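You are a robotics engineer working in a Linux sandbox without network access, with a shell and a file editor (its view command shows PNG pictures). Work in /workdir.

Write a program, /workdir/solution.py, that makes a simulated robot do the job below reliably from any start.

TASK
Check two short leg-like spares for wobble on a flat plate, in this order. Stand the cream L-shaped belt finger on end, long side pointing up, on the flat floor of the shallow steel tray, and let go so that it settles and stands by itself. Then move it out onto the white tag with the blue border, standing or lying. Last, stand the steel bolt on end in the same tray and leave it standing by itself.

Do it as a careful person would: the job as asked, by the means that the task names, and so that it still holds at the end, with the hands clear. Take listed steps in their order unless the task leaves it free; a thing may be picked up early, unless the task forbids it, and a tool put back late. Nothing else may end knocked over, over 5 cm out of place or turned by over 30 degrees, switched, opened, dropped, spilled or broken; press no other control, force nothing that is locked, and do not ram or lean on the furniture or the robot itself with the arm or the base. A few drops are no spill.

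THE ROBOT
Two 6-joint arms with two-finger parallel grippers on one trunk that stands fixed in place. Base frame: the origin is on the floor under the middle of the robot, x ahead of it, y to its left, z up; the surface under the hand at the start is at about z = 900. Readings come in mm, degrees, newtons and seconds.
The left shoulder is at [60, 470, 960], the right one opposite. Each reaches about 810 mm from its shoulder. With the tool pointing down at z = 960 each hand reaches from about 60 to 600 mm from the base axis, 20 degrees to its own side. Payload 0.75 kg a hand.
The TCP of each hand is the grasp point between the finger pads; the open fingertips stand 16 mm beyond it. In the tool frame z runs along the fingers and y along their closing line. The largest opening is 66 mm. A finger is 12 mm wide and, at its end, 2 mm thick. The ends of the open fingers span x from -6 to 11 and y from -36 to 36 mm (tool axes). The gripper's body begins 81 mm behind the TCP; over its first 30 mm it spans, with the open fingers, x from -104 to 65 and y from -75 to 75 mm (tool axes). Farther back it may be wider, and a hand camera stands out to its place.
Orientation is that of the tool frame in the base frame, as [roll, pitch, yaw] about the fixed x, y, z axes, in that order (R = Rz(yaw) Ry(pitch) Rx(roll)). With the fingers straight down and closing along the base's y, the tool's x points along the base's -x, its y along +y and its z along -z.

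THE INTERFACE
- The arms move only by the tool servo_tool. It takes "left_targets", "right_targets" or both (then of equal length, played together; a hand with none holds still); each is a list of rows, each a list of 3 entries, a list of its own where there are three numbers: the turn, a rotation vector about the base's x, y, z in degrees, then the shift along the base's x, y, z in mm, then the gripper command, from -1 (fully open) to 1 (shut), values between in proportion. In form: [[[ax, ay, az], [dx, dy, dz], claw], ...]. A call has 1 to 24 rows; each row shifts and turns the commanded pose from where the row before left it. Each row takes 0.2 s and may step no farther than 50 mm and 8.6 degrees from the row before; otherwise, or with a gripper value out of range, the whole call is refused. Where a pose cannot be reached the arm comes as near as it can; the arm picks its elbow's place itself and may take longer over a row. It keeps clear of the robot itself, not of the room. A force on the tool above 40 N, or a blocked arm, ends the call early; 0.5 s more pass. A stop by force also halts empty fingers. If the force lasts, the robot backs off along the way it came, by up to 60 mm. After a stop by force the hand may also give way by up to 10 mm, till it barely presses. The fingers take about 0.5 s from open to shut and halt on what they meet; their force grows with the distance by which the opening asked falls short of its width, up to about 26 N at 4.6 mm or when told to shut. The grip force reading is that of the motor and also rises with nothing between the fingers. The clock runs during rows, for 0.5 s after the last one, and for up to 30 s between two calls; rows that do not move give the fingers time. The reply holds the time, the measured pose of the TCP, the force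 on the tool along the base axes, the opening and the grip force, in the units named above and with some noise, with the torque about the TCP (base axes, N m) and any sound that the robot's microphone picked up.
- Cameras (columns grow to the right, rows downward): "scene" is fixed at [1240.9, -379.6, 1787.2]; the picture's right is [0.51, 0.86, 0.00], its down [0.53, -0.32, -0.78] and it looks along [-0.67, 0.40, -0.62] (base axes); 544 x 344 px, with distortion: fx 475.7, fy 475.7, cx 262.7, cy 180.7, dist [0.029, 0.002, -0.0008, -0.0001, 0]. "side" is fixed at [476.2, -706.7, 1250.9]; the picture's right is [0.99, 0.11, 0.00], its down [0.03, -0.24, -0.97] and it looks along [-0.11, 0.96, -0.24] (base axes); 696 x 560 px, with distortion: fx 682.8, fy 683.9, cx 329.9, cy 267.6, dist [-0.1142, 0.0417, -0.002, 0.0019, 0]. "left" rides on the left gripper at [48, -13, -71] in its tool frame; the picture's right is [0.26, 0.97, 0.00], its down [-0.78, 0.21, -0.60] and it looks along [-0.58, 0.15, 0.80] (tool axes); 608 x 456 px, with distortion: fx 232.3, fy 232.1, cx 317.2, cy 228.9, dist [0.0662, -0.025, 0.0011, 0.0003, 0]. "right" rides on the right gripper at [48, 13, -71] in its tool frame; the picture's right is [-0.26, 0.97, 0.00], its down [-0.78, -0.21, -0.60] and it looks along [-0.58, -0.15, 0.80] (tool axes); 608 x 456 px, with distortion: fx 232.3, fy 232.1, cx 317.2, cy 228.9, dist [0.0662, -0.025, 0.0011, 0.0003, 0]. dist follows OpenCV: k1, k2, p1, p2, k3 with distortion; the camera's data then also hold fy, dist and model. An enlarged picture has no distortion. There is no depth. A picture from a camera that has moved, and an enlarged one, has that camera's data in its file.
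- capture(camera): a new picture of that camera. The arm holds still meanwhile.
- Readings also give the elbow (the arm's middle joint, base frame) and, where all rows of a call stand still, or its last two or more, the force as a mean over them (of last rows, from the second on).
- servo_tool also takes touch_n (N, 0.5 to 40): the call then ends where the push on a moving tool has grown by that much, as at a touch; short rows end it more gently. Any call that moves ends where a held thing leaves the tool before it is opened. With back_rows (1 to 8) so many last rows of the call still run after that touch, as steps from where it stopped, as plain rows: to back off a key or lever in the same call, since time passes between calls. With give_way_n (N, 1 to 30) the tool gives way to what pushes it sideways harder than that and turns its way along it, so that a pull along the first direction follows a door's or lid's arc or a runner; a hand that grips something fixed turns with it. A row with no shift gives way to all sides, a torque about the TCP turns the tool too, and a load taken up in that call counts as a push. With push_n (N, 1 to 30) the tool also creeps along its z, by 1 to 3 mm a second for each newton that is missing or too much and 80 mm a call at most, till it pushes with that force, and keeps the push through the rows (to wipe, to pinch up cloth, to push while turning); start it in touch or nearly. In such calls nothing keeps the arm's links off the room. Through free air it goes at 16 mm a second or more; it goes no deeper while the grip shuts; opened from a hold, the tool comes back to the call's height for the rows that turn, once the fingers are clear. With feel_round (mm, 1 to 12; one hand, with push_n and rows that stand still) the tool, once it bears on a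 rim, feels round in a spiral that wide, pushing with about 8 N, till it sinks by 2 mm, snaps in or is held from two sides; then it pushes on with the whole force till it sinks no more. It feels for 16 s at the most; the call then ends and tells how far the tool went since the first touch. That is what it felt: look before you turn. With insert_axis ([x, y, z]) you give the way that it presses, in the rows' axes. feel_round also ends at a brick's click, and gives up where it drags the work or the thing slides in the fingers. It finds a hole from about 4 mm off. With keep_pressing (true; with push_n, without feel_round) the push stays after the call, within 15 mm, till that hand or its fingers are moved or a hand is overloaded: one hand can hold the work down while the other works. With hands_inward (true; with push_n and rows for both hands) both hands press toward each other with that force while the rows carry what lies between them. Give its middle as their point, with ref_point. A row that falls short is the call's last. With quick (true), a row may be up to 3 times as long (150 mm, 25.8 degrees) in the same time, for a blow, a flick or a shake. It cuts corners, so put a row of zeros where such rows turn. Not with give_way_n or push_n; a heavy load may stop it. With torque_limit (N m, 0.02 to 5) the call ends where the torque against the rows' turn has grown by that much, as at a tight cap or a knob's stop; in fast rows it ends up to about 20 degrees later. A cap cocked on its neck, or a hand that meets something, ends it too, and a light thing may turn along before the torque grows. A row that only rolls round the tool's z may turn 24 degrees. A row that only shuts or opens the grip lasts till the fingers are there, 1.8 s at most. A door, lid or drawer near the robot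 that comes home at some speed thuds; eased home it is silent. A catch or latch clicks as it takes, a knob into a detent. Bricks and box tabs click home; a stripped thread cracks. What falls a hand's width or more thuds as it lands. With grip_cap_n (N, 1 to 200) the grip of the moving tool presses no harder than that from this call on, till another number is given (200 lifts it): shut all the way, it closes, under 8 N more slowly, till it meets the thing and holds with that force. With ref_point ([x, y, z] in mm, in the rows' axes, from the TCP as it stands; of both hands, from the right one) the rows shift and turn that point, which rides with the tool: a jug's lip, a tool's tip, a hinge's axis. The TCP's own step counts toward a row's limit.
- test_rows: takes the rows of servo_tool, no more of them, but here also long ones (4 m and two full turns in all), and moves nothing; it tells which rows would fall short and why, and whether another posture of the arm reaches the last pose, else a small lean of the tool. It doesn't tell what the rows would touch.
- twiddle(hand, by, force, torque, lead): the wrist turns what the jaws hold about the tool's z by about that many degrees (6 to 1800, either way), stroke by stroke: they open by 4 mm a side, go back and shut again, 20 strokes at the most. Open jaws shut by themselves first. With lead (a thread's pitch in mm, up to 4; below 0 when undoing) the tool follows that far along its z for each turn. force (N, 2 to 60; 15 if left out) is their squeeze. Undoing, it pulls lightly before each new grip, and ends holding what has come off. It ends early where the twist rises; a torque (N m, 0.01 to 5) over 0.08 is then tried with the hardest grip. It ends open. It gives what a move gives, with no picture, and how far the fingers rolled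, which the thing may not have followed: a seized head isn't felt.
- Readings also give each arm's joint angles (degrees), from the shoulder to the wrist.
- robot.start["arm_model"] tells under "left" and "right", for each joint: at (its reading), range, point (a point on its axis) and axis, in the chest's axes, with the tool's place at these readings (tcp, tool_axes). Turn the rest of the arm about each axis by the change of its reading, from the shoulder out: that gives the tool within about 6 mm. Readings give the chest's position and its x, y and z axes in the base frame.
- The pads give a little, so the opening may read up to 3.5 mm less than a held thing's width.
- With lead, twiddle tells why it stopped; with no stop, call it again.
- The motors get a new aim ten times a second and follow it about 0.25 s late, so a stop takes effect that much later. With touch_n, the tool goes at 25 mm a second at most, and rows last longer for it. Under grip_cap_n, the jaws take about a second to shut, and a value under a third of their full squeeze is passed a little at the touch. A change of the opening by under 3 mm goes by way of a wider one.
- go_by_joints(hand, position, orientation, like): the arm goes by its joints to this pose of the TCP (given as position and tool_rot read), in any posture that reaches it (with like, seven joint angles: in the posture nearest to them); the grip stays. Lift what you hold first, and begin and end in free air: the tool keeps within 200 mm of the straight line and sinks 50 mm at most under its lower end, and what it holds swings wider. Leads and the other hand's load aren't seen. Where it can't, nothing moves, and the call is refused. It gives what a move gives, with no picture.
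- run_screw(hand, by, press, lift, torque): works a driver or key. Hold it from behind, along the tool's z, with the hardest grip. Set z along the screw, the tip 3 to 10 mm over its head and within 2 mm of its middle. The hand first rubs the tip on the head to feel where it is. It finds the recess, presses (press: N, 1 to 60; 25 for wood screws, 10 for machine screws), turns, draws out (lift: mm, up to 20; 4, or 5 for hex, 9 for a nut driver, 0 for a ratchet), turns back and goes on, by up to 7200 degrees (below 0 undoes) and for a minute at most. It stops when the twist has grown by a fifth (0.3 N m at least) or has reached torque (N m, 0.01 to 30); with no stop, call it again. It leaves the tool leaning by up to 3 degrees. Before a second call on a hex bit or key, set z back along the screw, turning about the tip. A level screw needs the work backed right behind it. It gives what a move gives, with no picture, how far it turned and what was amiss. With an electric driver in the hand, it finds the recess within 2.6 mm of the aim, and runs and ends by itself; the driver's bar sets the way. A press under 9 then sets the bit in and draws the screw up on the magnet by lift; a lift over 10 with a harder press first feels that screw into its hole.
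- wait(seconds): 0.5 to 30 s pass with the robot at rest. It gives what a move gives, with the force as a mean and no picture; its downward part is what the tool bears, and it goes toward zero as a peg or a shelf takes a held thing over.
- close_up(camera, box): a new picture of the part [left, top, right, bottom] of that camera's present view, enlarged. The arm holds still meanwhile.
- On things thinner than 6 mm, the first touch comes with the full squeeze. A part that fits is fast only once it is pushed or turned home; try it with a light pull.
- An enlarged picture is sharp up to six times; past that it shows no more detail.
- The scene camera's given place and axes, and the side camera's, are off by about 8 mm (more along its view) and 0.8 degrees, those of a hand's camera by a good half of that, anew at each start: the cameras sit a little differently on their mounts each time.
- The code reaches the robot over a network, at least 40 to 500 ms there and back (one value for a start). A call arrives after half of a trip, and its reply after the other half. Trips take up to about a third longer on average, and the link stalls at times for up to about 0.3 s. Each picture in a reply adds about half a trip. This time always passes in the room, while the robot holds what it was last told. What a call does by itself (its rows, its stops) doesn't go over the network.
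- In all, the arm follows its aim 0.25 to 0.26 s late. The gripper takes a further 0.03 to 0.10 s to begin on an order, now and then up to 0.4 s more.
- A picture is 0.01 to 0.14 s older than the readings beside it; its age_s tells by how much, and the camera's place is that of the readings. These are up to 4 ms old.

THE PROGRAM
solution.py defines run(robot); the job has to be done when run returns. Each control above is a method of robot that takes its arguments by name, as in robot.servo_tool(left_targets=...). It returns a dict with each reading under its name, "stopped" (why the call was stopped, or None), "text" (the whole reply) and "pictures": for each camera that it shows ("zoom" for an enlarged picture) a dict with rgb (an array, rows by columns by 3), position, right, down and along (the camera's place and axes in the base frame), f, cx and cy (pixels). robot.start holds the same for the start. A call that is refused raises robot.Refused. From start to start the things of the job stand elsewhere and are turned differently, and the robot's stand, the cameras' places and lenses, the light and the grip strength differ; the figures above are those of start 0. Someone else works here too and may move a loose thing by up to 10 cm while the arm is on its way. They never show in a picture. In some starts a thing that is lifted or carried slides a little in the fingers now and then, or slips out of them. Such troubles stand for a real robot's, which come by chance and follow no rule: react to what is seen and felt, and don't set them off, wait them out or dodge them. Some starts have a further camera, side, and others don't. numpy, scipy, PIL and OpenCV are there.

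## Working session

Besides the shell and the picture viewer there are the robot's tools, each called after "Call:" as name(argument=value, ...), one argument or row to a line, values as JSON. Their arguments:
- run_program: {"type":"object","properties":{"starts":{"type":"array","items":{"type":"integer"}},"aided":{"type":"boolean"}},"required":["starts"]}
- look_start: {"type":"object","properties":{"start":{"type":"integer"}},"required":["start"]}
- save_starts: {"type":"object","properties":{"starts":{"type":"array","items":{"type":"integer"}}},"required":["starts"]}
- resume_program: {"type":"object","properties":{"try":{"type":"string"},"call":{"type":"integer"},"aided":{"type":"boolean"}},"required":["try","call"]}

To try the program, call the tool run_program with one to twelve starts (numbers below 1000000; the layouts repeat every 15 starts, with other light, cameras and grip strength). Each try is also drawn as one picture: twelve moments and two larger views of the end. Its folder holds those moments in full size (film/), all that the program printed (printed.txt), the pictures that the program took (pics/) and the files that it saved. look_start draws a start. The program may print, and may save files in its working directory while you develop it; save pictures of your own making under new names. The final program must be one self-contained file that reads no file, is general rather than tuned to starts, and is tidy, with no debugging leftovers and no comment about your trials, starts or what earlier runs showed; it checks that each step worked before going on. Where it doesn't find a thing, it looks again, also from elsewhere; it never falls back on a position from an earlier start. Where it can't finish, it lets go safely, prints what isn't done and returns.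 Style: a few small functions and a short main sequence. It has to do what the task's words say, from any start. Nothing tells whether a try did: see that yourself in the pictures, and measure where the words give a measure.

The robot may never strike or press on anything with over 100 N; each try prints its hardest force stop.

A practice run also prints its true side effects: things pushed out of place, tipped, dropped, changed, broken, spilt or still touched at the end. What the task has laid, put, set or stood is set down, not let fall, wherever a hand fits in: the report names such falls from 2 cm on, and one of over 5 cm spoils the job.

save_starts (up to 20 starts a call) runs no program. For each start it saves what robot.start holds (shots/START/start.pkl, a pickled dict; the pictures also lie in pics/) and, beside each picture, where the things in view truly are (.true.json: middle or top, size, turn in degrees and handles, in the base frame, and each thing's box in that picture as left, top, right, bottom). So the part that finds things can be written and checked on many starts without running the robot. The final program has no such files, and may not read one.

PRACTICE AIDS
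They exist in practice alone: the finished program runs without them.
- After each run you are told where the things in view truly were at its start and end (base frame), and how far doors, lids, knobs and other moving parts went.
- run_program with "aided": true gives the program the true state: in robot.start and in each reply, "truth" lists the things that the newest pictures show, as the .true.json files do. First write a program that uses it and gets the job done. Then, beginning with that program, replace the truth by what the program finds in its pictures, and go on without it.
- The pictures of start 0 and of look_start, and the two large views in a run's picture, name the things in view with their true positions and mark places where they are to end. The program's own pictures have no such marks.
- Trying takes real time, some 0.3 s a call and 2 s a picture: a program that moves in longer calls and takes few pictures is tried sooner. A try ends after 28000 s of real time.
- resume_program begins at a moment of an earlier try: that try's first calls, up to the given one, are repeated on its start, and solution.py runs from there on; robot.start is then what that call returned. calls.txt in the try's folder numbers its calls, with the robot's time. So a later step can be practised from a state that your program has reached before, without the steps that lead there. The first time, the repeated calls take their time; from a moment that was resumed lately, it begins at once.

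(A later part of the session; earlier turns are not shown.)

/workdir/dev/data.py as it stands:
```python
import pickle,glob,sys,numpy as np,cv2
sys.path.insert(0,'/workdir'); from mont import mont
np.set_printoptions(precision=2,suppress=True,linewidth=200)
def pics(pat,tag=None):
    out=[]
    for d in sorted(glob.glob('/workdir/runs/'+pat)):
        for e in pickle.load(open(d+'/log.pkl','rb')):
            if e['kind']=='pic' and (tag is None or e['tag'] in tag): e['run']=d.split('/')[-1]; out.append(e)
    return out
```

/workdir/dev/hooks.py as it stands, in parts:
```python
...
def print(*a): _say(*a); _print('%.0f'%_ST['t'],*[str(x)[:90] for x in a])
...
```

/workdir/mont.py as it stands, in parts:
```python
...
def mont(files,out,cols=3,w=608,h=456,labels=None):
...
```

Call:
run_program(
  starts=[3001,3002,3003,3004,3005,3006,3007,3008,3009,3010,3011,3012],
  aided=false,
)

```text
start 3001: the program ran to its end; ended at 554 s after 189 calls; force stops 0; side effects: none; picture: runs/024_start3001/film.png
truly, at the start (base frame, mm): spare belt finger middle [412.0, -31.0, 915.0], turned 0.0 degrees; weighing tray inside top [440.0, 100.0, 901.0], turned 0.0 degrees; batch tag middle [610.0, 180.0, 901.0], turned -148.0 degrees; bolt middle [420.0, 250.0, 909.0], turned 0.0 degrees; marker pen middle [380.0, -230.0, 909.0], turned 0.0 degrees; weighing tray middle [440.0, 100.0, 909.0], turned 0.0 degrees; gauge jaw middle [610.0, -194.0, 952.0], slid to 0.0 (shut 27.0, open 0.0); plate group middle [625.0, 330.0, 983.0], turned 0.0 degrees; plate group middle [625.0, 405.0, 983.0], turned 0.0 degrees; setting block middle [570.0, -355.0, 950.0], turned 0.0 degrees
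truly, at the end (base frame, mm): spare belt finger middle [608.0, 175.0, 950.0], turned -99.0 degrees; weighing tray inside top [440.0, 100.0, 901.0], turned 0.0 degrees; batch tag middle [610.0, 180.0, 901.0], turned -148.0 degrees; bolt middle [437.0, 98.0, 929.0], turned -164.0 degrees; bench scale tare button middle [552.0, -601.0, 956.0], slid to -0.0 (shut 0.0, open 2.0); marker pen middle [380.0, -230.0, 909.0], turned 0.0 degrees
truly, parts that move: gauge jaw slides from 27 (shut) to 0 (open) mm: 0 at the start, 0 to 0 on the way, 0 at the end; test button slides from 0 (shut) to 4 (open) mm: -0 at the start, -0 to -0 on the way, -0 at the end; tester power switch turns from 0 (shut) to 60 (open) degrees: 0 at the start, 0 to 0 on the way, 0 at the end; top bench drawer slides from 0 (shut) to 380 (open) mm: 0 at the start, 0 to 0 on the way, 0 at the end; middle bench drawer slides from 0 (shut) to 380 (open) mm: 0 at the start, 0 to 0 on the way, 0 at the end; bench scale tare button slides from 0 (shut) to 2 (open) mm: -0 at the start, -0 to -0 on the way, -0 at the end
Done.

start 3002: the program ran to its end; ended at 447 s after 160 calls; force stops 0; side effects: none; picture: runs/024_start3002/film.png
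truly, at the start (base frame, mm): spare belt finger middle [412.0, -231.0, 915.0], turned 0.0 degrees; weighing tray inside top [440.0, -100.0, 901.0], turned 0.0 degrees; batch tag middle [652.0, -144.0, 901.0], turned 42.0 degrees; bolt middle [420.0, 50.0, 909.0], turned 0.0 degrees; weighing tray middle [440.0, -100.0, 909.0], turned 0.0 degrees; marker pen middle [380.0, -430.0, 909.0], turned 0.0 degrees; plate group middle [625.0, 130.0, 983.0], turned 0.0 degrees; plate group middle [625.0, 205.0, 983.0], turned 0.0 degrees; gauge jaw middle [610.0, -394.0, 952.0], slid to 0.0 (shut 27.0, open 0.0); plate group middle [625.0, 280.0, 983.0], turned 0.0 degrees
truly, at the end (base frame, mm): spare belt finger middle [653.0, -139.0, 950.0], turned -79.0 degrees; weighing tray inside top [440.0, -100.0, 901.0], turned 0.0 degrees; batch tag middle [652.0, -144.0, 901.0], turned 42.0 degrees; bolt middle [439.0, -96.0, 929.0], turned -163.0 degrees; marker pen middle [380.0, -430.0, 909.0], turned 0.0 degrees; setting block middle [570.0, -555.0, 950.0], turned 0.0 degrees; rubber stamp middle [542.0, 630.0, 939.0], turned 90.0 degrees
truly, parts that move: gauge jaw slides from 27 (shut) to 0 (open) mm: 0 at the start, 0 to 0 on the way, 0 at the end; test button slides from 0 (shut) to 4 (open) mm: -0 at the start, -0 to -0 on the way, -0 at the end; tester power switch turns from 0 (shut) to 60 (open) degrees: 0 at the start, 0 to 0 on the way, 0 at the end; top bench drawer slides from 0 (shut) to 380 (open) mm: 0 at the start, 0 to 0 on the way, 0 at the end; middle bench drawer slides from 0 (shut) to 380 (open) mm: 0 at the start, 0 to 0 on the way, 0 at the end; probe arm turns from 0 (shut) to 100 (open) degrees: 100 at the start, 100 to 100 on the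 way, 100 at the end
Done.

start 3003: the program ran to its end; ended at 588 s after 227 calls; force stops 0; side effects: none; picture: runs/024_start3003/film.png
truly, at the start (base frame, mm): spare belt finger middle [462.0, -231.0, 915.0], turned 0.0 degrees; weighing tray inside top [490.0, -100.0, 901.0], turned 0.0 degrees; batch tag middle [635.0, -190.0, 901.0], turned -59.0 degrees; bolt middle [470.0, 50.0, 909.0], turned 0.0 degrees; marker pen middle [430.0, -430.0, 909.0], turned 0.0 degrees; gauge jaw middle [660.0, -394.0, 952.0], slid to 0.0 (shut 27.0, open 0.0); weighing tray middle [490.0, -100.0, 909.0], turned 0.0 degrees; setting block middle [620.0, -555.0, 950.0], turned 0.0 degrees; plate group middle [675.0, 130.0, 983.0], turned 0.0 degrees; plate group middle [675.0, 205.0, 983.0], turned 0.0 degrees; test button middle [770.0, -500.0, 950.0], slid to -0.0 (shut 0.0, open 4.0)
truly, at the end (base frame, mm): spare belt finger middle [637.0, -191.0, 950.0], turned -90.0 degrees; weighing tray inside top [490.0, -100.0, 901.0], turned 0.0 degrees; batch tag middle [635.0, -190.0, 901.0], turned -59.0 degrees; bolt middle [490.0, -99.0, 929.0], turned -174.0 degrees; marker pen middle [430.0, -430.0, 909.0], turned 0.0 degrees
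truly, parts that move: gauge jaw slides from 27 (shut) to 0 (open) mm: 0 at the start, 0 to 0 on the way, 0 at the end; test button slides from 0 (shut) to 4 (open) mm: -0 at the start, -0 to -0 on the way, -0 at the end; tester power switch turns from 0 (shut) to 60 (open) degrees: 0 at the start, 0 to 0 on the way, 0 at the end; bench scale tare button slides from 0 (shut) to 2 (open) mm: -0 at the start, -0 to -0 on the way, -0 at the end; front test probe slides from 0 (shut) to 3 (open) mm: -0 at the start, -0 to -0 on the way, -0 at the end; probe arm turns from 0 (shut) to 100 (open) degrees: 100 at the start, 100 to 100 on the way, 100 at the end; top bench drawer slides from 0 (shut) to 380 (open) mm: 0 at the start, 0 to 0 on the way, 0 at the end; middle bench drawer slides from 0 (shut) to 380 (open) mm: 0 at the start, 0 to 0 on the way, 0 at the end
Setback: the bolt is not upright in the hand.
Done.

start 3004: the program ran to its end; ended at 406 s after 160 calls; force stops 0; side effects: none; picture: runs/024_start3004/film.png
truly, at the start (base frame, mm): spare belt finger middle [412.0, -31.0, 915.0], turned 0.0 degrees; weighing tray inside top [440.0, 100.0, 901.0], turned 0.0 degrees; batch tag middle [682.0, 197.0, 901.0], turned -180.0 degrees; bolt middle [420.0, 250.0, 909.0], turned 0.0 degrees; weighing tray middle [440.0, 100.0, 909.0], turned 0.0 degrees; marker pen middle [380.0, -230.0, 909.0], turned 0.0 degrees; plate group middle [625.0, 330.0, 983.0], turned 0.0 degrees; gauge jaw middle [610.0, -194.0, 952.0], slid to 0.0 (shut 27.0, open 0.0); plate group middle [625.0, 405.0, 983.0], turned 0.0 degrees; plate group middle [625.0, 480.0, 983.0], turned 0.0 degrees
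truly, at the end (base frame, mm): spare belt finger middle [684.0, 196.0, 950.0], turned -100.0 degrees; weighing tray inside top [440.0, 100.0, 901.0], turned 0.0 degrees; batch tag middle [682.0, 197.0, 901.0], turned -180.0 degrees; bolt middle [438.0, 99.0, 929.0], turned -155.0 degrees; bench scale tare button middle [552.0, -601.0, 956.0], slid to -0.0 (shut 0.0, open 2.0); marker pen middle [380.0, -230.0, 909.0], turned 0.0 degrees
truly, parts that move: gauge jaw slides from 27 (shut) to 0 (open) mm: 0 at the start, 0 to 0 on the way, 0 at the end; top bench drawer slides from 0 (shut) to 380 (open) mm: 0 at the start, 0 to 0 on the way, 0 at the end; middle bench drawer slides from 0 (shut) to 380 (open) mm: 0 at the start, 0 to 0 on the way, 0 at the end; bench scale tare button slides from 0 (shut) to 2 (open) mm: -0 at the start, -0 to -0 on the way, -0 at the end
Done.

start 3005: the program ran to its end; ended at 408 s after 152 calls; force stops 0; side effects: none; picture: runs/024_start3005/film.png
truly, at the start (base frame, mm): spare belt finger middle [412.0, -281.0, 915.0], turned 0.0 degrees; weighing tray inside top [440.0, -150.0, 901.0], turned 0.0 degrees; batch tag middle [543.0, -106.0, 901.0], turned -85.0 degrees; bolt middle [420.0, 0.0, 909.0], turned 0.0 degrees; marker pen middle [380.0, -480.0, 909.0], turned 0.0 degrees; weighing tray middle [440.0, -150.0, 909.0], turned 0.0 degrees; gauge jaw middle [610.0, -444.0, 952.0], slid to 0.0 (shut 27.0, open 0.0); setting block middle [570.0, -605.0, 950.0], turned 0.0 degrees; plate group middle [625.0, 80.0, 983.0], turned 0.0 degrees; plate group middle [625.0, 155.0, 983.0], turned 0.0 degrees; plate group middle [625.0, 230.0, 983.0], turned 0.0 degrees; test button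 middle [720.0, -550.0, 950.0], slid to -0.0 (shut 0.0, open 4.0); tester power switch middle [720.0, -602.0, 955.0], turned to 0.0 degrees (shut 0.0, open 60.0); torn plate group middle [625.0, 305.0, 983.0], turned 0.0 degrees
truly, at the end (base frame, mm): spare belt finger middle [543.0, -105.0, 950.0], turned -60.0 degrees; weighing tray inside top [440.0, -150.0, 901.0], turned 0.0 degrees; batch tag middle [543.0, -106.0, 901.0], turned -85.0 degrees; bolt middle [440.0, -119.0, 929.0], turned 155.0 degrees; marker pen middle [380.0, -480.0, 909.0], turned 0.0 degrees; setting block middle [570.0, -605.0, 950.0], turned 0.0 degrees
truly, parts that move: gauge jaw slides from 27 (shut) to 0 (open) mm: 0 at the start, 0 to 0 on the way, 0 at the end; test button slides from 0 (shut) to 4 (open) mm: -0 at the start, -0 to -0 on the way, -0 at the end; tester power switch turns from 0 (shut) to 60 (open) degrees: 0 at the start, 0 to 0 on the way, 0 at the end; top bench drawer slides from 0 (shut) to 380 (open) mm: 0 at the start, 0 to 0 on the way, 0 at the end; middle bench drawer slides from 0 (shut) to 380 (open) mm: 0 at the start, 0 to 0 on the way, 0 at the end
Done.

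start 3006: the program ran to its end; ended at 507 s after 169 calls; force stops 0; side effects: none; picture: runs/024_start3006/film.png
truly, at the start (base frame, mm): spare belt finger middle [412.0, -281.0, 915.0], turned 0.0 degrees; weighing tray inside top [440.0, -150.0, 901.0], turned 0.0 degrees; batch tag middle [619.0, -160.0, 901.0], turned -55.0 degrees; bolt middle [420.0, 0.0, 909.0], turned 0.0 degrees; marker pen middle [380.0, -480.0, 909.0], turned 0.0 degrees; weighing tray middle [440.0, -150.0, 909.0], turned 0.0 degrees; plate group middle [625.0, 80.0, 983.0], turned 0.0 degrees; gauge jaw middle [610.0, -444.0, 952.0], slid to 0.0 (shut 27.0, open 0.0); plate group middle [625.0, 155.0, 983.0], turned 0.0 degrees; plate group middle [625.0, 230.0, 983.0], turned 0.0 degrees; setting block middle [570.0, -605.0, 950.0], turned 0.0 degrees
truly, at the end (base frame, mm): spare belt finger middle [622.0, -159.0, 950.0], turned -60.0 degrees; weighing tray inside top [440.0, -150.0, 901.0], turned 0.0 degrees; batch tag middle [619.0, -160.0, 901.0], turned -55.0 degrees; bolt middle [441.0, -147.0, 929.0], turned -173.0 degrees; marker pen middle [380.0, -480.0, 909.0], turned 0.0 degrees; rubber stamp middle [542.0, 580.0, 939.0], turned 90.0 degrees; setting block middle [570.0, -605.0, 950.0], turned 0.0 degrees
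truly, parts that move: gauge jaw slides from 27 (shut) to 0 (open) mm: 0 at the start, 0 to 0 on the way, 0 at the end; top bench drawer slides from 0 (shut) to 380 (open) mm: 0 at the start, 0 to 0 on the way, 0 at the end; test button slides from 0 (shut) to 4 (open) mm: -0 at the start, -0 to -0 on the way, -0 at the end; middle bench drawer slides from 0 (shut) to 380 (open) mm: 0 at the start, 0 to 0 on the way, 0 at the end
Setback: the bolt is not where it was seen.
Done.

start 3007: the program ran to its end; ended at 458 s after 159 calls; force stops 0; side effects: none; picture: runs/024_start3007/film.png
truly, at the start (base frame, mm): spare belt finger middle [412.0, -31.0, 915.0], turned 0.0 degrees; weighing tray inside top [440.0, 100.0, 901.0], turned 0.0 degrees; batch tag middle [630.0, 110.0, 901.0], turned -63.0 degrees; bolt middle [420.0, 250.0, 909.0], turned 0.0 degrees; weighing tray middle [440.0, 100.0, 909.0], turned 0.0 degrees; marker pen middle [380.0, -230.0, 909.0], turned 0.0 degrees; plate group middle [625.0, 330.0, 983.0], turned 0.0 degrees; plate group middle [625.0, 405.0, 983.0], turned 0.0 degrees; gauge jaw middle [610.0, -194.0, 952.0], slid to 0.0 (shut 27.0, open 0.0); plate group middle [625.0, 480.0, 983.0], turned 0.0 degrees; torn plate group middle [625.0, 555.0, 983.0], turned 0.0 degrees; setting block middle [570.0, -355.0, 950.0], turned 0.0 degrees
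truly, at the end (base frame, mm): spare belt finger middle [622.0, 123.0, 950.0], turned -121.0 degrees; weighing tray inside top [440.0, 100.0, 901.0], turned 0.0 degrees; batch tag middle [630.0, 110.0, 901.0], turned -63.0 degrees; bolt middle [440.0, 103.0, 929.0], turned -157.0 degrees; bench scale tare button middle [552.0, -601.0, 956.0], slid to -0.0 (shut 0.0, open 2.0)
truly, parts that move: gauge jaw slides from 27 (shut) to 0 (open) mm: 0 at the start, 0 to 0 on the way, 0 at the end; test button slides from 0 (shut) to 4 (open) mm: -0 at the start, -0 to -0 on the way, -0 at the end; tester power switch turns from 0 (shut) to 60 (open) degrees: 0 at the start, 0 to 0 on the way, 0 at the end; top bench drawer slides from 0 (shut) to 380 (open) mm: 0 at the start, 0 to 0 on the way, 0 at the end; middle bench drawer slides from 0 (shut) to 380 (open) mm: 0 at the start, 0 to 0 on the way, 0 at the end; bench scale tare button slides from 0 (shut) to 2 (open) mm: -0 at the start, -0 to -0 on the way, -0 at the end
Done.

start 3008: the program ran to its end; ended at 421 s after 153 calls; force stops 0; side effects: none; picture: runs/024_start3008/film.png
truly, at the start (base frame, mm): spare belt finger middle [462.0, -281.0, 915.0], turned 0.0 degrees; weighing tray inside top [490.0, -150.0, 901.0], turned 0.0 degrees; batch tag middle [671.0, -178.0, 901.0], turned 171.0 degrees; bolt middle [470.0, 0.0, 909.0], turned 0.0 degrees; weighing tray middle [490.0, -150.0, 909.0], turned 0.0 degrees; marker pen middle [430.0, -480.0, 909.0], turned 0.0 degrees; plate group middle [675.0, 80.0, 983.0], turned 0.0 degrees; plate group middle [675.0, 155.0, 983.0], turned 0.0 degrees; plate group middle [675.0, 230.0, 983.0], turned 0.0 degrees
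truly, at the end (base frame, mm): spare belt finger middle [673.0, -181.0, 950.0], turned -79.0 degrees; weighing tray inside top [490.0, -150.0, 901.0], turned 0.0 degrees; batch tag middle [671.0, -178.0, 901.0], turned 171.0 degrees; bolt middle [493.0, -150.0, 929.0], turned 172.0 degrees; marker pen middle [430.0, -480.0, 909.0], turned 0.0 degrees
truly, parts that move: gauge jaw slides from 27 (shut) to 0 (open) mm: 0 at the start, 0 to 0 on the way, 0 at the end; test button slides from 0 (shut) to 4 (open) mm: -0 at the start, -0 to -0 on the way, -0 at the end; tester power switch turns from 0 (shut) to 60 (open) degrees: 0 at the start, 0 to 0 on the way, 0 at the end; top bench drawer slides from 0 (shut) to 380 (open) mm: 0 at the start, 0 to 0 on the way, 0 at the end; middle bench drawer slides from 0 (shut) to 380 (open) mm: 0 at the start, 0 to 0 on the way, 0 at the end
Done.

start 3009: the program ran to its end; ended at 521 s after 179 calls; force stops 0; side effects: none; picture: runs/024_start3009/film.png
truly, at the start (base frame, mm): spare belt finger middle [412.0, -31.0, 915.0], turned 0.0 degrees; weighing tray inside top [440.0, 100.0, 901.0], turned 0.0 degrees; batch tag middle [609.0, 181.0, 901.0], turned 24.0 degrees; bolt middle [420.0, 250.0, 909.0], turned 0.0 degrees; marker pen middle [380.0, -230.0, 909.0], turned 0.0 degrees; weighing tray middle [440.0, 100.0, 909.0], turned 0.0 degrees; plate group middle [625.0, 330.0, 983.0], turned 0.0 degrees; plate group middle [625.0, 405.0, 983.0], turned 0.0 degrees; plate group middle [625.0, 480.0, 983.0], turned 0.0 degrees; gauge jaw middle [610.0, -194.0, 952.0], slid to 0.0 (shut 27.0, open 0.0); torn plate group middle [625.0, 555.0, 983.0], turned 0.0 degrees; top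 bench drawer middle [461.0, 540.0, 753.0], slid to 0.0 (shut 0.0, open 380.0); setting block middle [570.0, -355.0, 950.0], turned 0.0 degrees
truly, at the end (base frame, mm): spare belt finger middle [609.0, 180.0, 950.0], turned -112.0 degrees; weighing tray inside top [440.0, 100.0, 901.0], turned 0.0 degrees; batch tag middle [609.0, 181.0, 901.0], turned 24.0 degrees; bolt middle [440.0, 99.0, 929.0], turned -154.0 degrees; bench scale tare button middle [552.0, -601.0, 956.0], slid to -0.0 (shut 0.0, open 2.0)
truly, parts that move: gauge jaw slides from 27 (shut) to 0 (open) mm: 0 at the start, 0 to 0 on the way, 0 at the end; top bench drawer slides from 0 (shut) to 380 (open) mm: 0 at the start, 0 to 0 on the way, 0 at the end; test button slides from 0 (shut) to 4 (open) mm: -0 at the start, -0 to -0 on the way, -0 at the end; tester power switch turns from 0 (shut) to 60 (open) degrees: 0 at the start, 0 to 0 on the way, 0 at the end; middle bench drawer slides from 0 (shut) to 380 (open) mm: 0 at the start, 0 to 0 on the way, 0 at the end; bench scale tare button slides from 0 (shut) to 2 (open) mm: -0 at the start, -0 to -0 on the way, -0 at the end
Setback: the belt finger has slipped out of the hand.
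Done.

start 3010: the program ran to its end; ended at 466 s after 156 calls; force stops 0; side effects: none; picture: runs/024_start3010/film.png
truly, at the start (base frame, mm): spare belt finger middle [412.0, -231.0, 915.0], turned 0.0 degrees; weighing tray inside top [440.0, -100.0, 901.0], turned 0.0 degrees; batch tag middle [679.0, -175.0, 901.0], turned 146.0 degrees; bolt middle [420.0, 50.0, 909.0], turned 0.0 degrees; weighing tray middle [440.0, -100.0, 909.0], turned 0.0 degrees; marker pen middle [380.0, -430.0, 909.0], turned 0.0 degrees; plate group middle [625.0, 130.0, 983.0], turned 0.0 degrees; plate group middle [625.0, 205.0, 983.0], turned 0.0 degrees; gauge jaw middle [610.0, -394.0, 952.0], slid to 0.0 (shut 27.0, open 0.0); plate group middle [625.0, 280.0, 983.0], turned 0.0 degrees
truly, at the end (base frame, mm): spare belt finger middle [685.0, -179.0, 950.0], turned -79.0 degrees; weighing tray inside top [440.0, -100.0, 901.0], turned 0.0 degrees; batch tag middle [679.0, -175.0, 901.0], turned 146.0 degrees; bolt middle [442.0, -99.0, 929.0], turned -175.0 degrees; marker pen middle [380.0, -430.0, 909.0], turned 0.0 degrees; setting block middle [570.0, -555.0, 950.0], turned 0.0 degrees
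truly, parts that move: gauge jaw slides from 27 (shut) to 0 (open) mm: 0 at the start, 0 to 0 on the way, 0 at the end; test button slides from 0 (shut) to 4 (open) mm: -0 at the start, -0 to -0 on the way, -0 at the end; tester power switch turns from 0 (shut) to 60 (open) degrees: 0 at the start, 0 to 0 on the way, 0 at the end; front test probe slides from 0 (shut) to 3 (open) mm: -0 at the start, -0 to -0 on the way, -0 at the end; probe arm turns from 0 (shut) to 100 (open) degrees: 100 at the start, 100 to 100 on the way, 100 at the end; rear test probe slides from 0 (shut) to 3 (open) mm: -0 at the start, -0 to -0 on the way, -0 at the end; top bench drawer slides from 0 (shut) to 380 (open) mm: 0 at the start, 0 to 0 on the way, 0 at the end; middle bench drawer slides from 0 (shut) to 380 (open) mm: 0 at the start, 0 to 0 on the way, 0 at the end
Done.

start 3011: the program ran to its end; ended at 432 s after 153 calls; force stops 0; side effects: none; picture: runs/024_start3011/film.png
truly, at the start (base frame, mm): spare belt finger middle [412.0, -31.0, 915.0], turned 0.0 degrees; weighing tray inside top [440.0, 100.0, 901.0], turned 0.0 degrees; batch tag middle [640.0, 170.0, 901.0], turned 94.0 degrees; bolt middle [420.0, 250.0, 909.0], turned 0.0 degrees; weighing tray middle [440.0, 100.0, 909.0], turned 0.0 degrees; marker pen middle [380.0, -230.0, 909.0], turned 0.0 degrees; plate group middle [625.0, 330.0, 983.0], turned 0.0 degrees; gauge jaw middle [610.0, -194.0, 952.0], slid to 0.0 (shut 27.0, open 0.0); plate group middle [625.0, 405.0, 983.0], turned 0.0 degrees
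truly, at the end (base frame, mm): spare belt finger middle [642.0, 172.0, 950.0], turned -111.0 degrees; weighing tray inside top [440.0, 100.0, 901.0], turned 0.0 degrees; batch tag middle [640.0, 170.0, 901.0], turned 94.0 degrees; bolt middle [438.0, 99.0, 929.0], turned -153.0 degrees; bench scale tare button middle [552.0, -601.0, 956.0], slid to -0.0 (shut 0.0, open 2.0); marker pen middle [380.0, -230.0, 909.0], turned 0.0 degrees
truly, parts that move: gauge jaw slides from 27 (shut) to 0 (open) mm: 0 at the start, 0 to 0 on the way, 0 at the end; test button slides from 0 (shut) to 4 (open) mm: -0 at the start, -0 to -0 on the way, -0 at the end; top bench drawer slides from 0 (shut) to 380 (open) mm: 0 at the start, 0 to 0 on the way, 0 at the end; middle bench drawer slides from 0 (shut) to 380 (open) mm: 0 at the start, 0 to 0 on the way, 0 at the end; bench scale tare button slides from 0 (shut) to 2 (open) mm: -0 at the start, -0 to -0 on the way, -0 at the end
Done.

start 3012: the program ran to its end; ended at 576 s after 219 calls; force stops 0; side effects: none; picture: runs/024_start3012/film.png
truly, at the start (base frame, mm): spare belt finger middle [412.0, -231.0, 915.0], turned 0.0 degrees; weighing tray inside top [440.0, -100.0, 901.0], turned 0.0 degrees; batch tag middle [580.0, -58.0, 901.0], turned -145.0 degrees; bolt middle [420.0, 50.0, 909.0], turned 0.0 degrees; weighing tray middle [440.0, -100.0, 909.0], turned 0.0 degrees; marker pen middle [380.0, -430.0, 909.0], turned 0.0 degrees; plate group middle [625.0, 130.0, 983.0], turned 0.0 degrees; plate group middle [625.0, 205.0, 983.0], turned 0.0 degrees; gauge jaw middle [610.0, -394.0, 952.0], slid to 0.0 (shut 27.0, open 0.0); plate group middle [625.0, 280.0, 983.0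], turned 0.0 degrees
truly, at the end (base frame, mm): spare belt finger middle [559.0, -69.0, 950.0], turned -50.0 degrees; weighing tray inside top [440.0, -100.0, 901.0], turned 0.0 degrees; batch tag middle [580.0, -58.0, 901.0], turned -145.0 degrees; bolt middle [442.0, -104.0, 929.0], turned -174.0 degrees; marker pen middle [380.0, -430.0, 909.0], turned 0.0 degrees; rubber stamp middle [542.0, 630.0, 939.0], turned 90.0 degrees; setting block middle [570.0, -555.0, 950.0], turned 0.0 degrees
truly, parts that move: gauge jaw slides from 27 (shut) to 0 (open) mm: 0 at the start, 0 to 0 on the way, 0 at the end; test button slides from 0 (shut) to 4 (open) mm: -0 at the start, -0 to -0 on the way, -0 at the end; tester power switch turns from 0 (shut) to 60 (open) degrees: 0 at the start, 0 to 0 on the way, 0 at the end; top bench drawer slides from 0 (shut) to 380 (open) mm: 0 at the start, 0 to 0 on the way, 0 at the end; middle bench drawer slides from 0 (shut) to 380 (open) mm: 0 at the start, 0 to 0 on the way, 0 at the end
Setback: the right arm was stopped: stopped in row 1 (right hand): the held thing left the tool; the commanded pose is now the measured one.
Setback: the right arm was stopped: stopped in row 9 (right hand): the held thing left the tool; the commanded pose is now the measured one.
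Done.
```

```bash
cd /workdir && ls runs/024_start3009 && ls runs/024_start3009/pics | head -30 && ls runs/024_start3009/film && cut -c1-170 runs/024_start3009/calls.txt | sed -n '1,110p'
```

```text
calls.txt
film
film.png
pics
printed.txt
solution.py
000_left.json
000_left.png
000_right.json
000_right.png
000_scene.json
000_scene.png
000_side.json
000_side.png
001_zoom.json
001_zoom.png
002_zoom.json
002_zoom.png
003_zoom.json
003_zoom.png
004_zoom.json
004_zoom.png
010_zoom.json
010_zoom.png
011_zoom.json
011_zoom.png
012_zoom.json
012_zoom.png
014_zoom.json
014_zoom.png
015_zoom.json
015_zoom.png
017_zoom.json
017_zoom.png
018_zoom.json
018_zoom.png
00_0s.png
01_28s.png
02_54s.png
03_72s.png
04_102s.png
05_140s.png
06_181s.png
07_229s.png
08_287s.png
09_340s.png
10_424s.png
11_521s.png
1 0.3 s close_up
2 2.5 s close_up
3 3.0 s close_up
4 5.1 s close_up
5 9.0 s servo_tool
6 14.7 s servo_tool
7 16.0 s servo_tool
8 16.3 s close_up
9 18.7 s close_up
10 22.1 s close_up
11 25.3 s close_up
12 27.7 s close_up
13 30.2 s close_up
14 31.9 s close_up
15 35.8 s close_up
16 38.8 s close_up
17 42.2 s close_up
18 44.8 s close_up
19 48.0 s close_up
20 51.3 s close_up
21 54.0 s close_up
22 55.9 s close_up
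23 58.1 s close_up
24 61.2 s close_up
25 63.8 s close_up
26 66.2 s close_up
27 69.1 s close_up
28 69.8 s close_up
29 71.9 s close_up
30 81.3 s servo_tool
31 83.8 s servo_tool
32 85.1 s servo_tool
33 85.5 s close_up
34 88.9 s servo_tool
35 89.3 s close_up
36 93.4 s servo_tool
37 95.7 s servo_tool
38 98.0 s servo_tool
39 99.3 s servo_tool
40 102.0 s servo_tool
41 103.5 s servo_tool
42 104.5 s servo_tool
43 106.2 s servo_tool
44 107.5 s servo_tool
45 111.0 s servo_tool
46 112.5 s servo_tool
47 118.2 s servo_tool
48 120.5 s servo_tool
49 120.9 s close_up
50 123.7 s close_up
51 128.1 s close_up
52 139.7 s servo_tool
53 142.3 s servo_tool
54 143.8 s servo_tool
55 144.2 s close_up
56 148.1 s servo_tool
57 148.5 s close_up
58 153.6 s servo_tool
59 155.8 s servo_tool
60 158.1 s servo_tool
61 159.4 s servo_tool
62 162.1 s servo_tool
63 163.6 s servo_tool
64 164.0 s close_up
65 171.6 s servo_tool
66 177.3 s servo_tool
67 178.8 s servo_tool
68 180.3 s servo_tool
69 180.7 s close_up
70 183.2 s close_up
71 188.7 s servo_tool
72 189.1 s close_up
73 193.8 s servo_tool
74 196.1 s servo_tool
75 198.4 s servo_tool
76 198.7 s close_up
77 203.1 s servo_tool
78 204.8 s servo_tool
79 208.1 s servo_tool
80 214.0 s servo_tool
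81 215.7 s servo_tool
82 216.1 s close_up
83 219.2 s close_up
84 223.2 s close_up
85 226.5 s close_up
86 229.1 s close_up
87 239.7 s servo_tool
88 240.8 s servo_tool
89 242.3 s servo_tool
90 242.7 s close_up
91 247.7 s servo_tool
92 248.1 s close_up
93 255.8 s servo_tool
94 257.1 s servo_tool
95 259.6 s servo_tool
96 260.0 s close_up
97 269.9 s servo_tool
98 271.6 s servo_tool
99 272.0 s close_up
100 276.3 s close_up
101 280.8 s servo_tool
102 281.2 s close_up
103 287.1 s servo_tool
104 289.4 s servo_tool
105 291.7 s servo_tool
106 292.1 s close_up
107 297.7 s servo_tool
108 299.4 s servo_tool
109 302.9 s servo_tool
110 308.7 s servo_tool
```

View /workdir/runs/024_start3012/film.png

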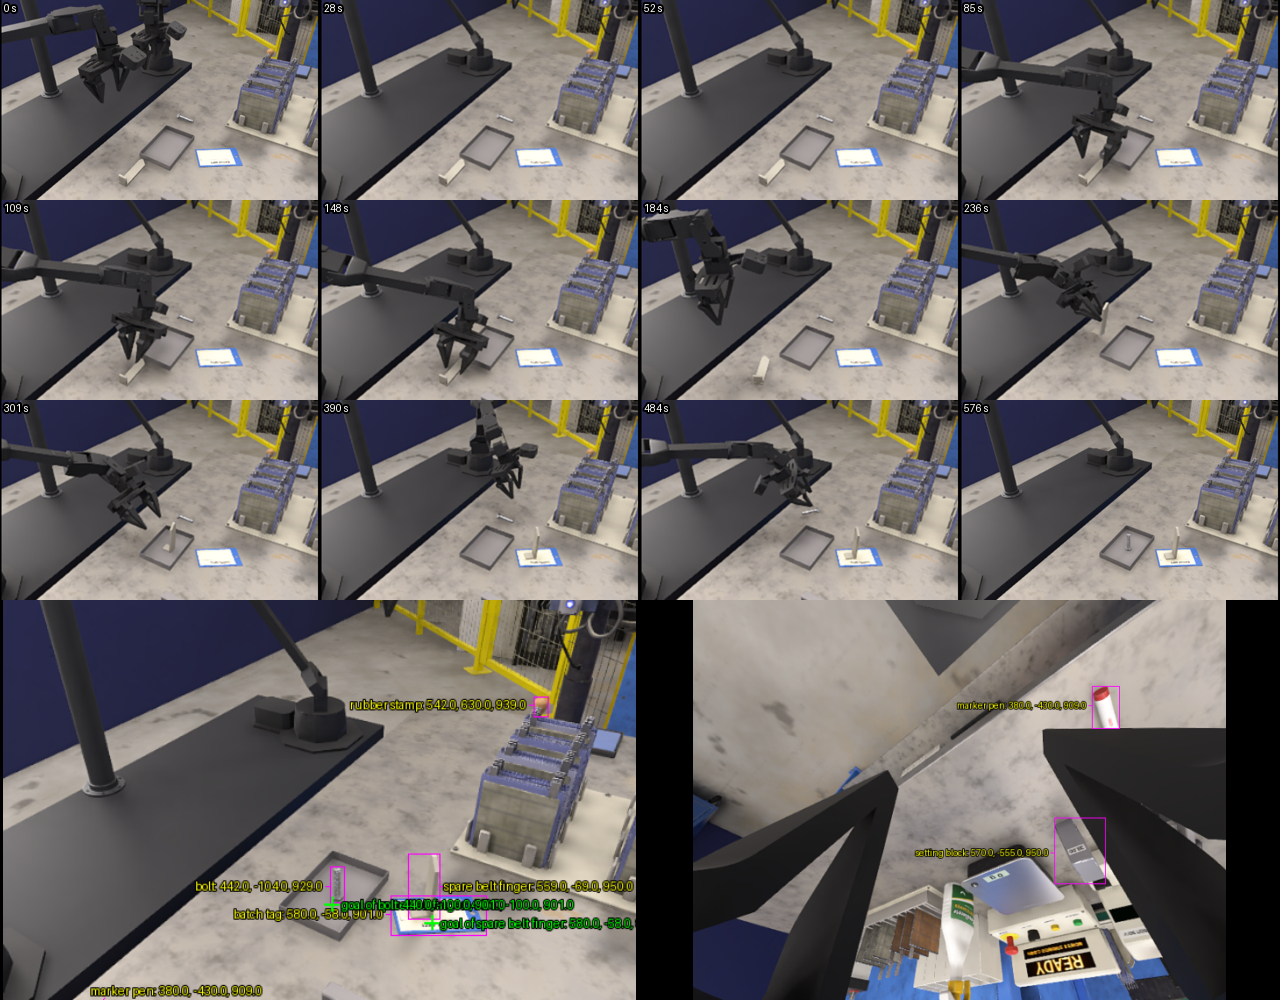

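```bash
cd /workdir && cat > dev/t30.py <<'EOF'
import sys,glob,os; sys.path.insert(0,'/workdir/dev')
from vis import *
ims=[];lab=[]
for d in sorted(glob.glob('/workdir/runs/024_start*')):
    rows=[l.split() for l in open(d+'/calls.txt') if l[0].isdigit()]
    kinds=''.join('c' if r[3]=='close_up' else 's' for r in rows)
    import re
    for m in re.finditer('c{5,}',kinds):
        if float(rows[m.start()][1])<110: continue
        f='%s/pics/%03d_zoom.png'%(d,int(rows[m.start()][0]))
        ims.append(cv2.imread(f)); lab.append('%s %ss'%(d[-4:],rows[m.start()][1])); break
mont(ims,'/workdir/m_step1.png',4,400,260,lab); print(lab)
EOF
python3 dev/t30.py; cmp solution.py runs/024_start3012/solution.py && echo same; grep -n "open(\|pickle\|truth\|_say\|import " solution.py
```

```text
same
7:from collections import namedtuple
8:from contextlib import suppress
9:from functools import lru_cache, partial
10:from itertools import product
11:from operator import itemgetter
13:import cv2
14:import numpy as np
15:from scipy.ndimage import map_coordinates, maximum_filter1d
16:from scipy.spatial import ConvexHull
17:from scipy.spatial.transform import Rotation[ WARN:0@0.682] global loadsave.cpp:275 findDecoder imread_('/workdir/runs/024_start3001/pics/086_zoom.png'): can't open/read file: check file path/integrity
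[ WARN:0@0.682] global loadsave.cpp:275 findDecoder imread_('/workdir/runs/024_start3002/pics/057_zoom.png'): can't open/read file: check file path/integrity
[ WARN:0@0.683] global loadsave.cpp:275 findDecoder imread_('/workdir/runs/024_start3003/pics/084_zoom.png'): can't open/read file: check file path/integrity
[ WARN:0@0.683] global loadsave.cpp:275 findDecoder imread_('/workdir/runs/024_start3004/pics/064_zoom.png'): can't open/read file: check file path/integrity
[ WARN:0@0.709] global loadsave.cpp:275 findDecoder imread_('/workdir/runs/024_start3006/pics/053_zoom.png'): can't open/read file: check file path/integrity
[ WARN:0@0.710] global loadsave.cpp:275 findDecoder imread_('/workdir/runs/024_start3007/pics/052_zoom.png'): can't open/read file: check file path/integrity
[ WARN:0@0.722] global loadsave.cpp:275 findDecoder imread_('/workdir/runs/024_start3009/pics/082_zoom.png'): can't open/read file: check file path/integrity
[ WARN:0@0.722] global loadsave.cpp:275 findDecoder imread_('/workdir/runs/024_start3010/pics/051_zoom.png'): can't open/read file: check file path/integrity
[ WARN:0@0.722] global loadsave.cpp:275 findDecoder imread_('/workdir/runs/024_start3011/pics/052_zoom.png'): can't open/read file: check file path/integrity
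[ WARN:0@0.722] global loadsave.cpp:275 findDecoder imread_('/workdir/runs/024_start3012/pics/112_zoom.png'): can't open/read file: check file path/integrity
Traceback (most recent call last):
  File "/workdir/dev/t30.py", line 12, in <module>
    mont(ims,'/workdir/m_step1.png',4,400,260,lab); print(lab)
    ~~~~^^^^^^^^^^^^^^^^^^^^^^^^^^^^^^^^^^^^^^^^^^
  File "/workdir/mont.py", line 6, in mont
    s=min(w/im.shape[1],h/im.shape[0]); im=cv2.resize(im,None,fx=s,fy=s,interpolation=cv2.INTER_AREA if s<1 else cv2.INTER_CUBIC)
            ^^^^^^^^
AttributeError: 'NoneType' object has no attribute 'shape'
```

```bash
cd /workdir && for s in 3009 3002; do ls runs/024_start$s/pics/*.png | xargs -n1 basename | cut -c1-3 | tr '\n' ' '; echo; awk '$4=="close_up"{printf "%s ",$1}' runs/024_start$s/calls.txt; echo; done; cat runs/024_start3009/pics/010_zoom.json; tail -3 runs/024_start3009/calls.txt
```

```text
000 000 000 000 001 002 003 004 010 011 012 014 015 017 018 019 021 022 024 025 027 028 030 031 032 034 035 037 038 039 045 048 066 067 068 074 077 085 091 093 095 100 108 109 110 111 112 118 120 125 129 130 132 137 144 145 146 147 149 153 155 162 167 169 174 180 181 185 187 193 199 200 202 207 213 214 215 217 218 219 220 
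1 2 3 4 8 9 10 11 12 13 14 15 16 17 18 19 20 21 22 23 24 25 26 27 28 29 33 35 49 50 51 55 57 64 69 70 72 76 82 83 84 85 86 90 92 96 99 100 102 106 112 113 114 115 116 119 121 127 131 133 138 143 144 147 149 155 160 161 163 167 173 174 175 176 177 178 179 
000 000 000 000 001 002 003 004 010 011 012 014 015 016 018 019 020 022 023 024 026 027 028 030 031 032 034 035 040 043 052 058 059 062 067 075 076 077 079 080 085 087 092 096 097 100 104 112 113 114 115 116 122 124 132 138 140 144 151 152 153 159 161 169 175 176 178 183 189 190 192 193 194 195 196 
1 2 3 4 8 9 10 11 12 13 14 15 16 17 18 19 20 21 22 23 24 25 26 27 31 33 40 44 45 47 51 57 58 59 60 61 65 67 71 74 75 77 81 87 88 89 90 91 95 97 104 109 111 114 120 121 122 127 129 136 141 142 144 148 154 155 156 157 158 159 160 
{"position": [707.0, -423.0, 1577.7], "right": [0.8957, 0.4446, 0.0], "down": [0.2917, -0.5876, -0.7547], "along": [-0.3356, 0.676, -0.6561], "f": 706.2, "cx": 386.4, "cy": 78.2, "age_s": 0.048}177 513.4 s close_up
178 517.4 s close_up
179 520.3 s close_up
```

```bash
cd /workdir && cat > dev/t30.py <<'EOF'
import sys,glob,re; sys.path.insert(0,'/workdir/dev')
from vis import *
ims=[];lab=[]
for d in sorted(glob.glob('/workdir/runs/024_start*')):
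    rows=[l.split() for l in open(d+'/calls.txt') if l[0].isdigit()]
    kinds=''.join('c' if r[3]=='close_up' else 's' for r in rows); files=sorted(glob.glob(d+'/pics/*_zoom.png'))
    assert len(files)==kinds.count('c'),(d,len(files),kinds.count('c'))
    for m in re.finditer('c{5,}',kinds):
        if float(rows[m.start()][1])<110: continue
        ims.append(cv2.imread(files[kinds[:m.start()].count('c')+1])); lab.append('%s %ss'%(d[-4:],rows[m.start()+1][1])); break
mont(ims,'/workdir/m_step1.png',4,400,260,lab); print(lab)
EOF
python3 dev/t30.py
```

```text
['3001 241.1s', '3002 140.2s', '3003 210.5s', '3004 150.7s', '3005 120.4s', '3006 147.3s', '3007 140.9s', '3008 131.2s', '3009 219.2s', '3010 136.2s', '3011 135.4s', '3012 276.2s']
```

View /workdir/m_step1.png

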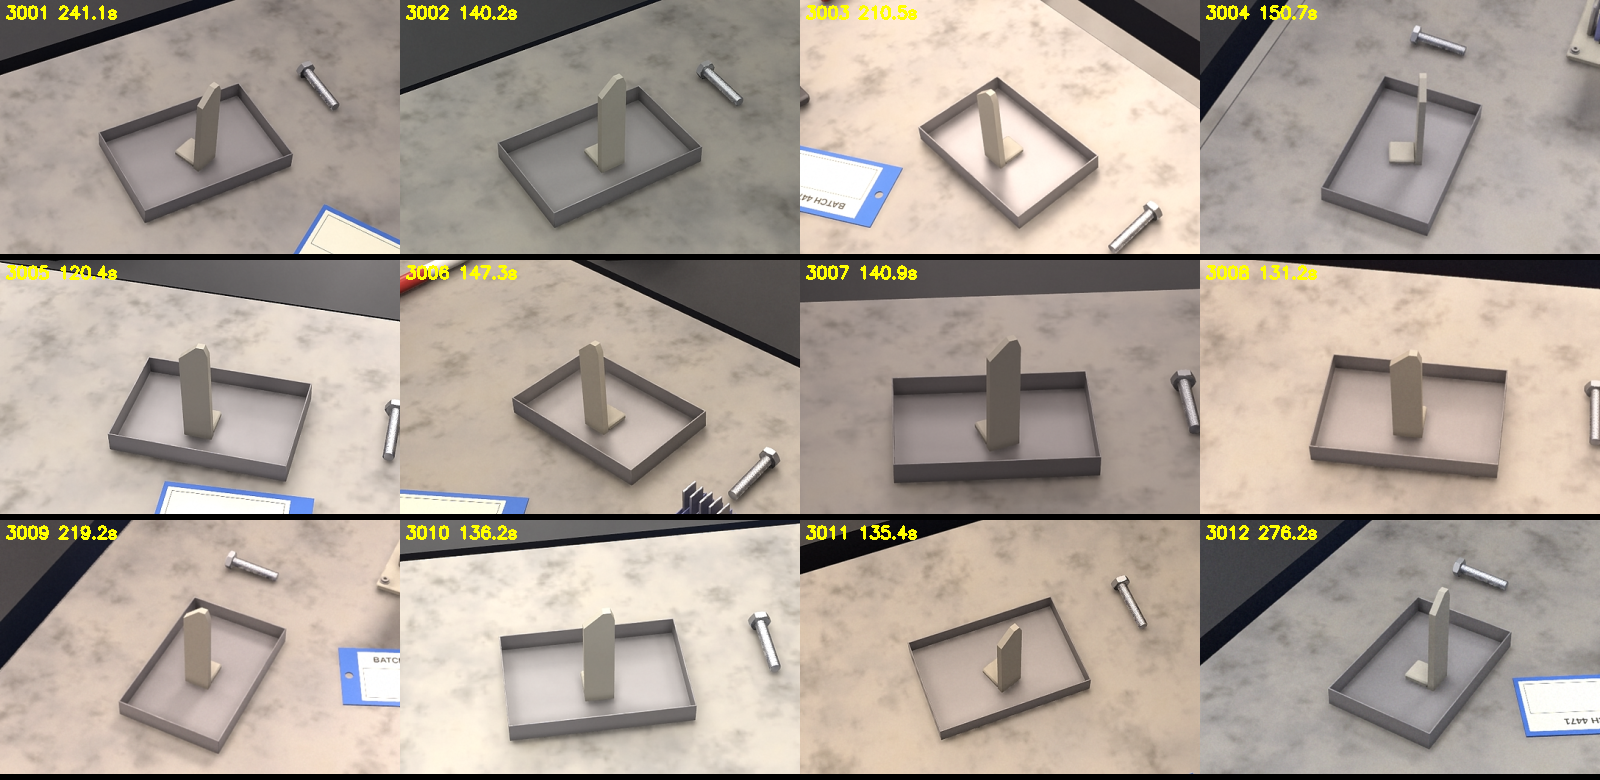

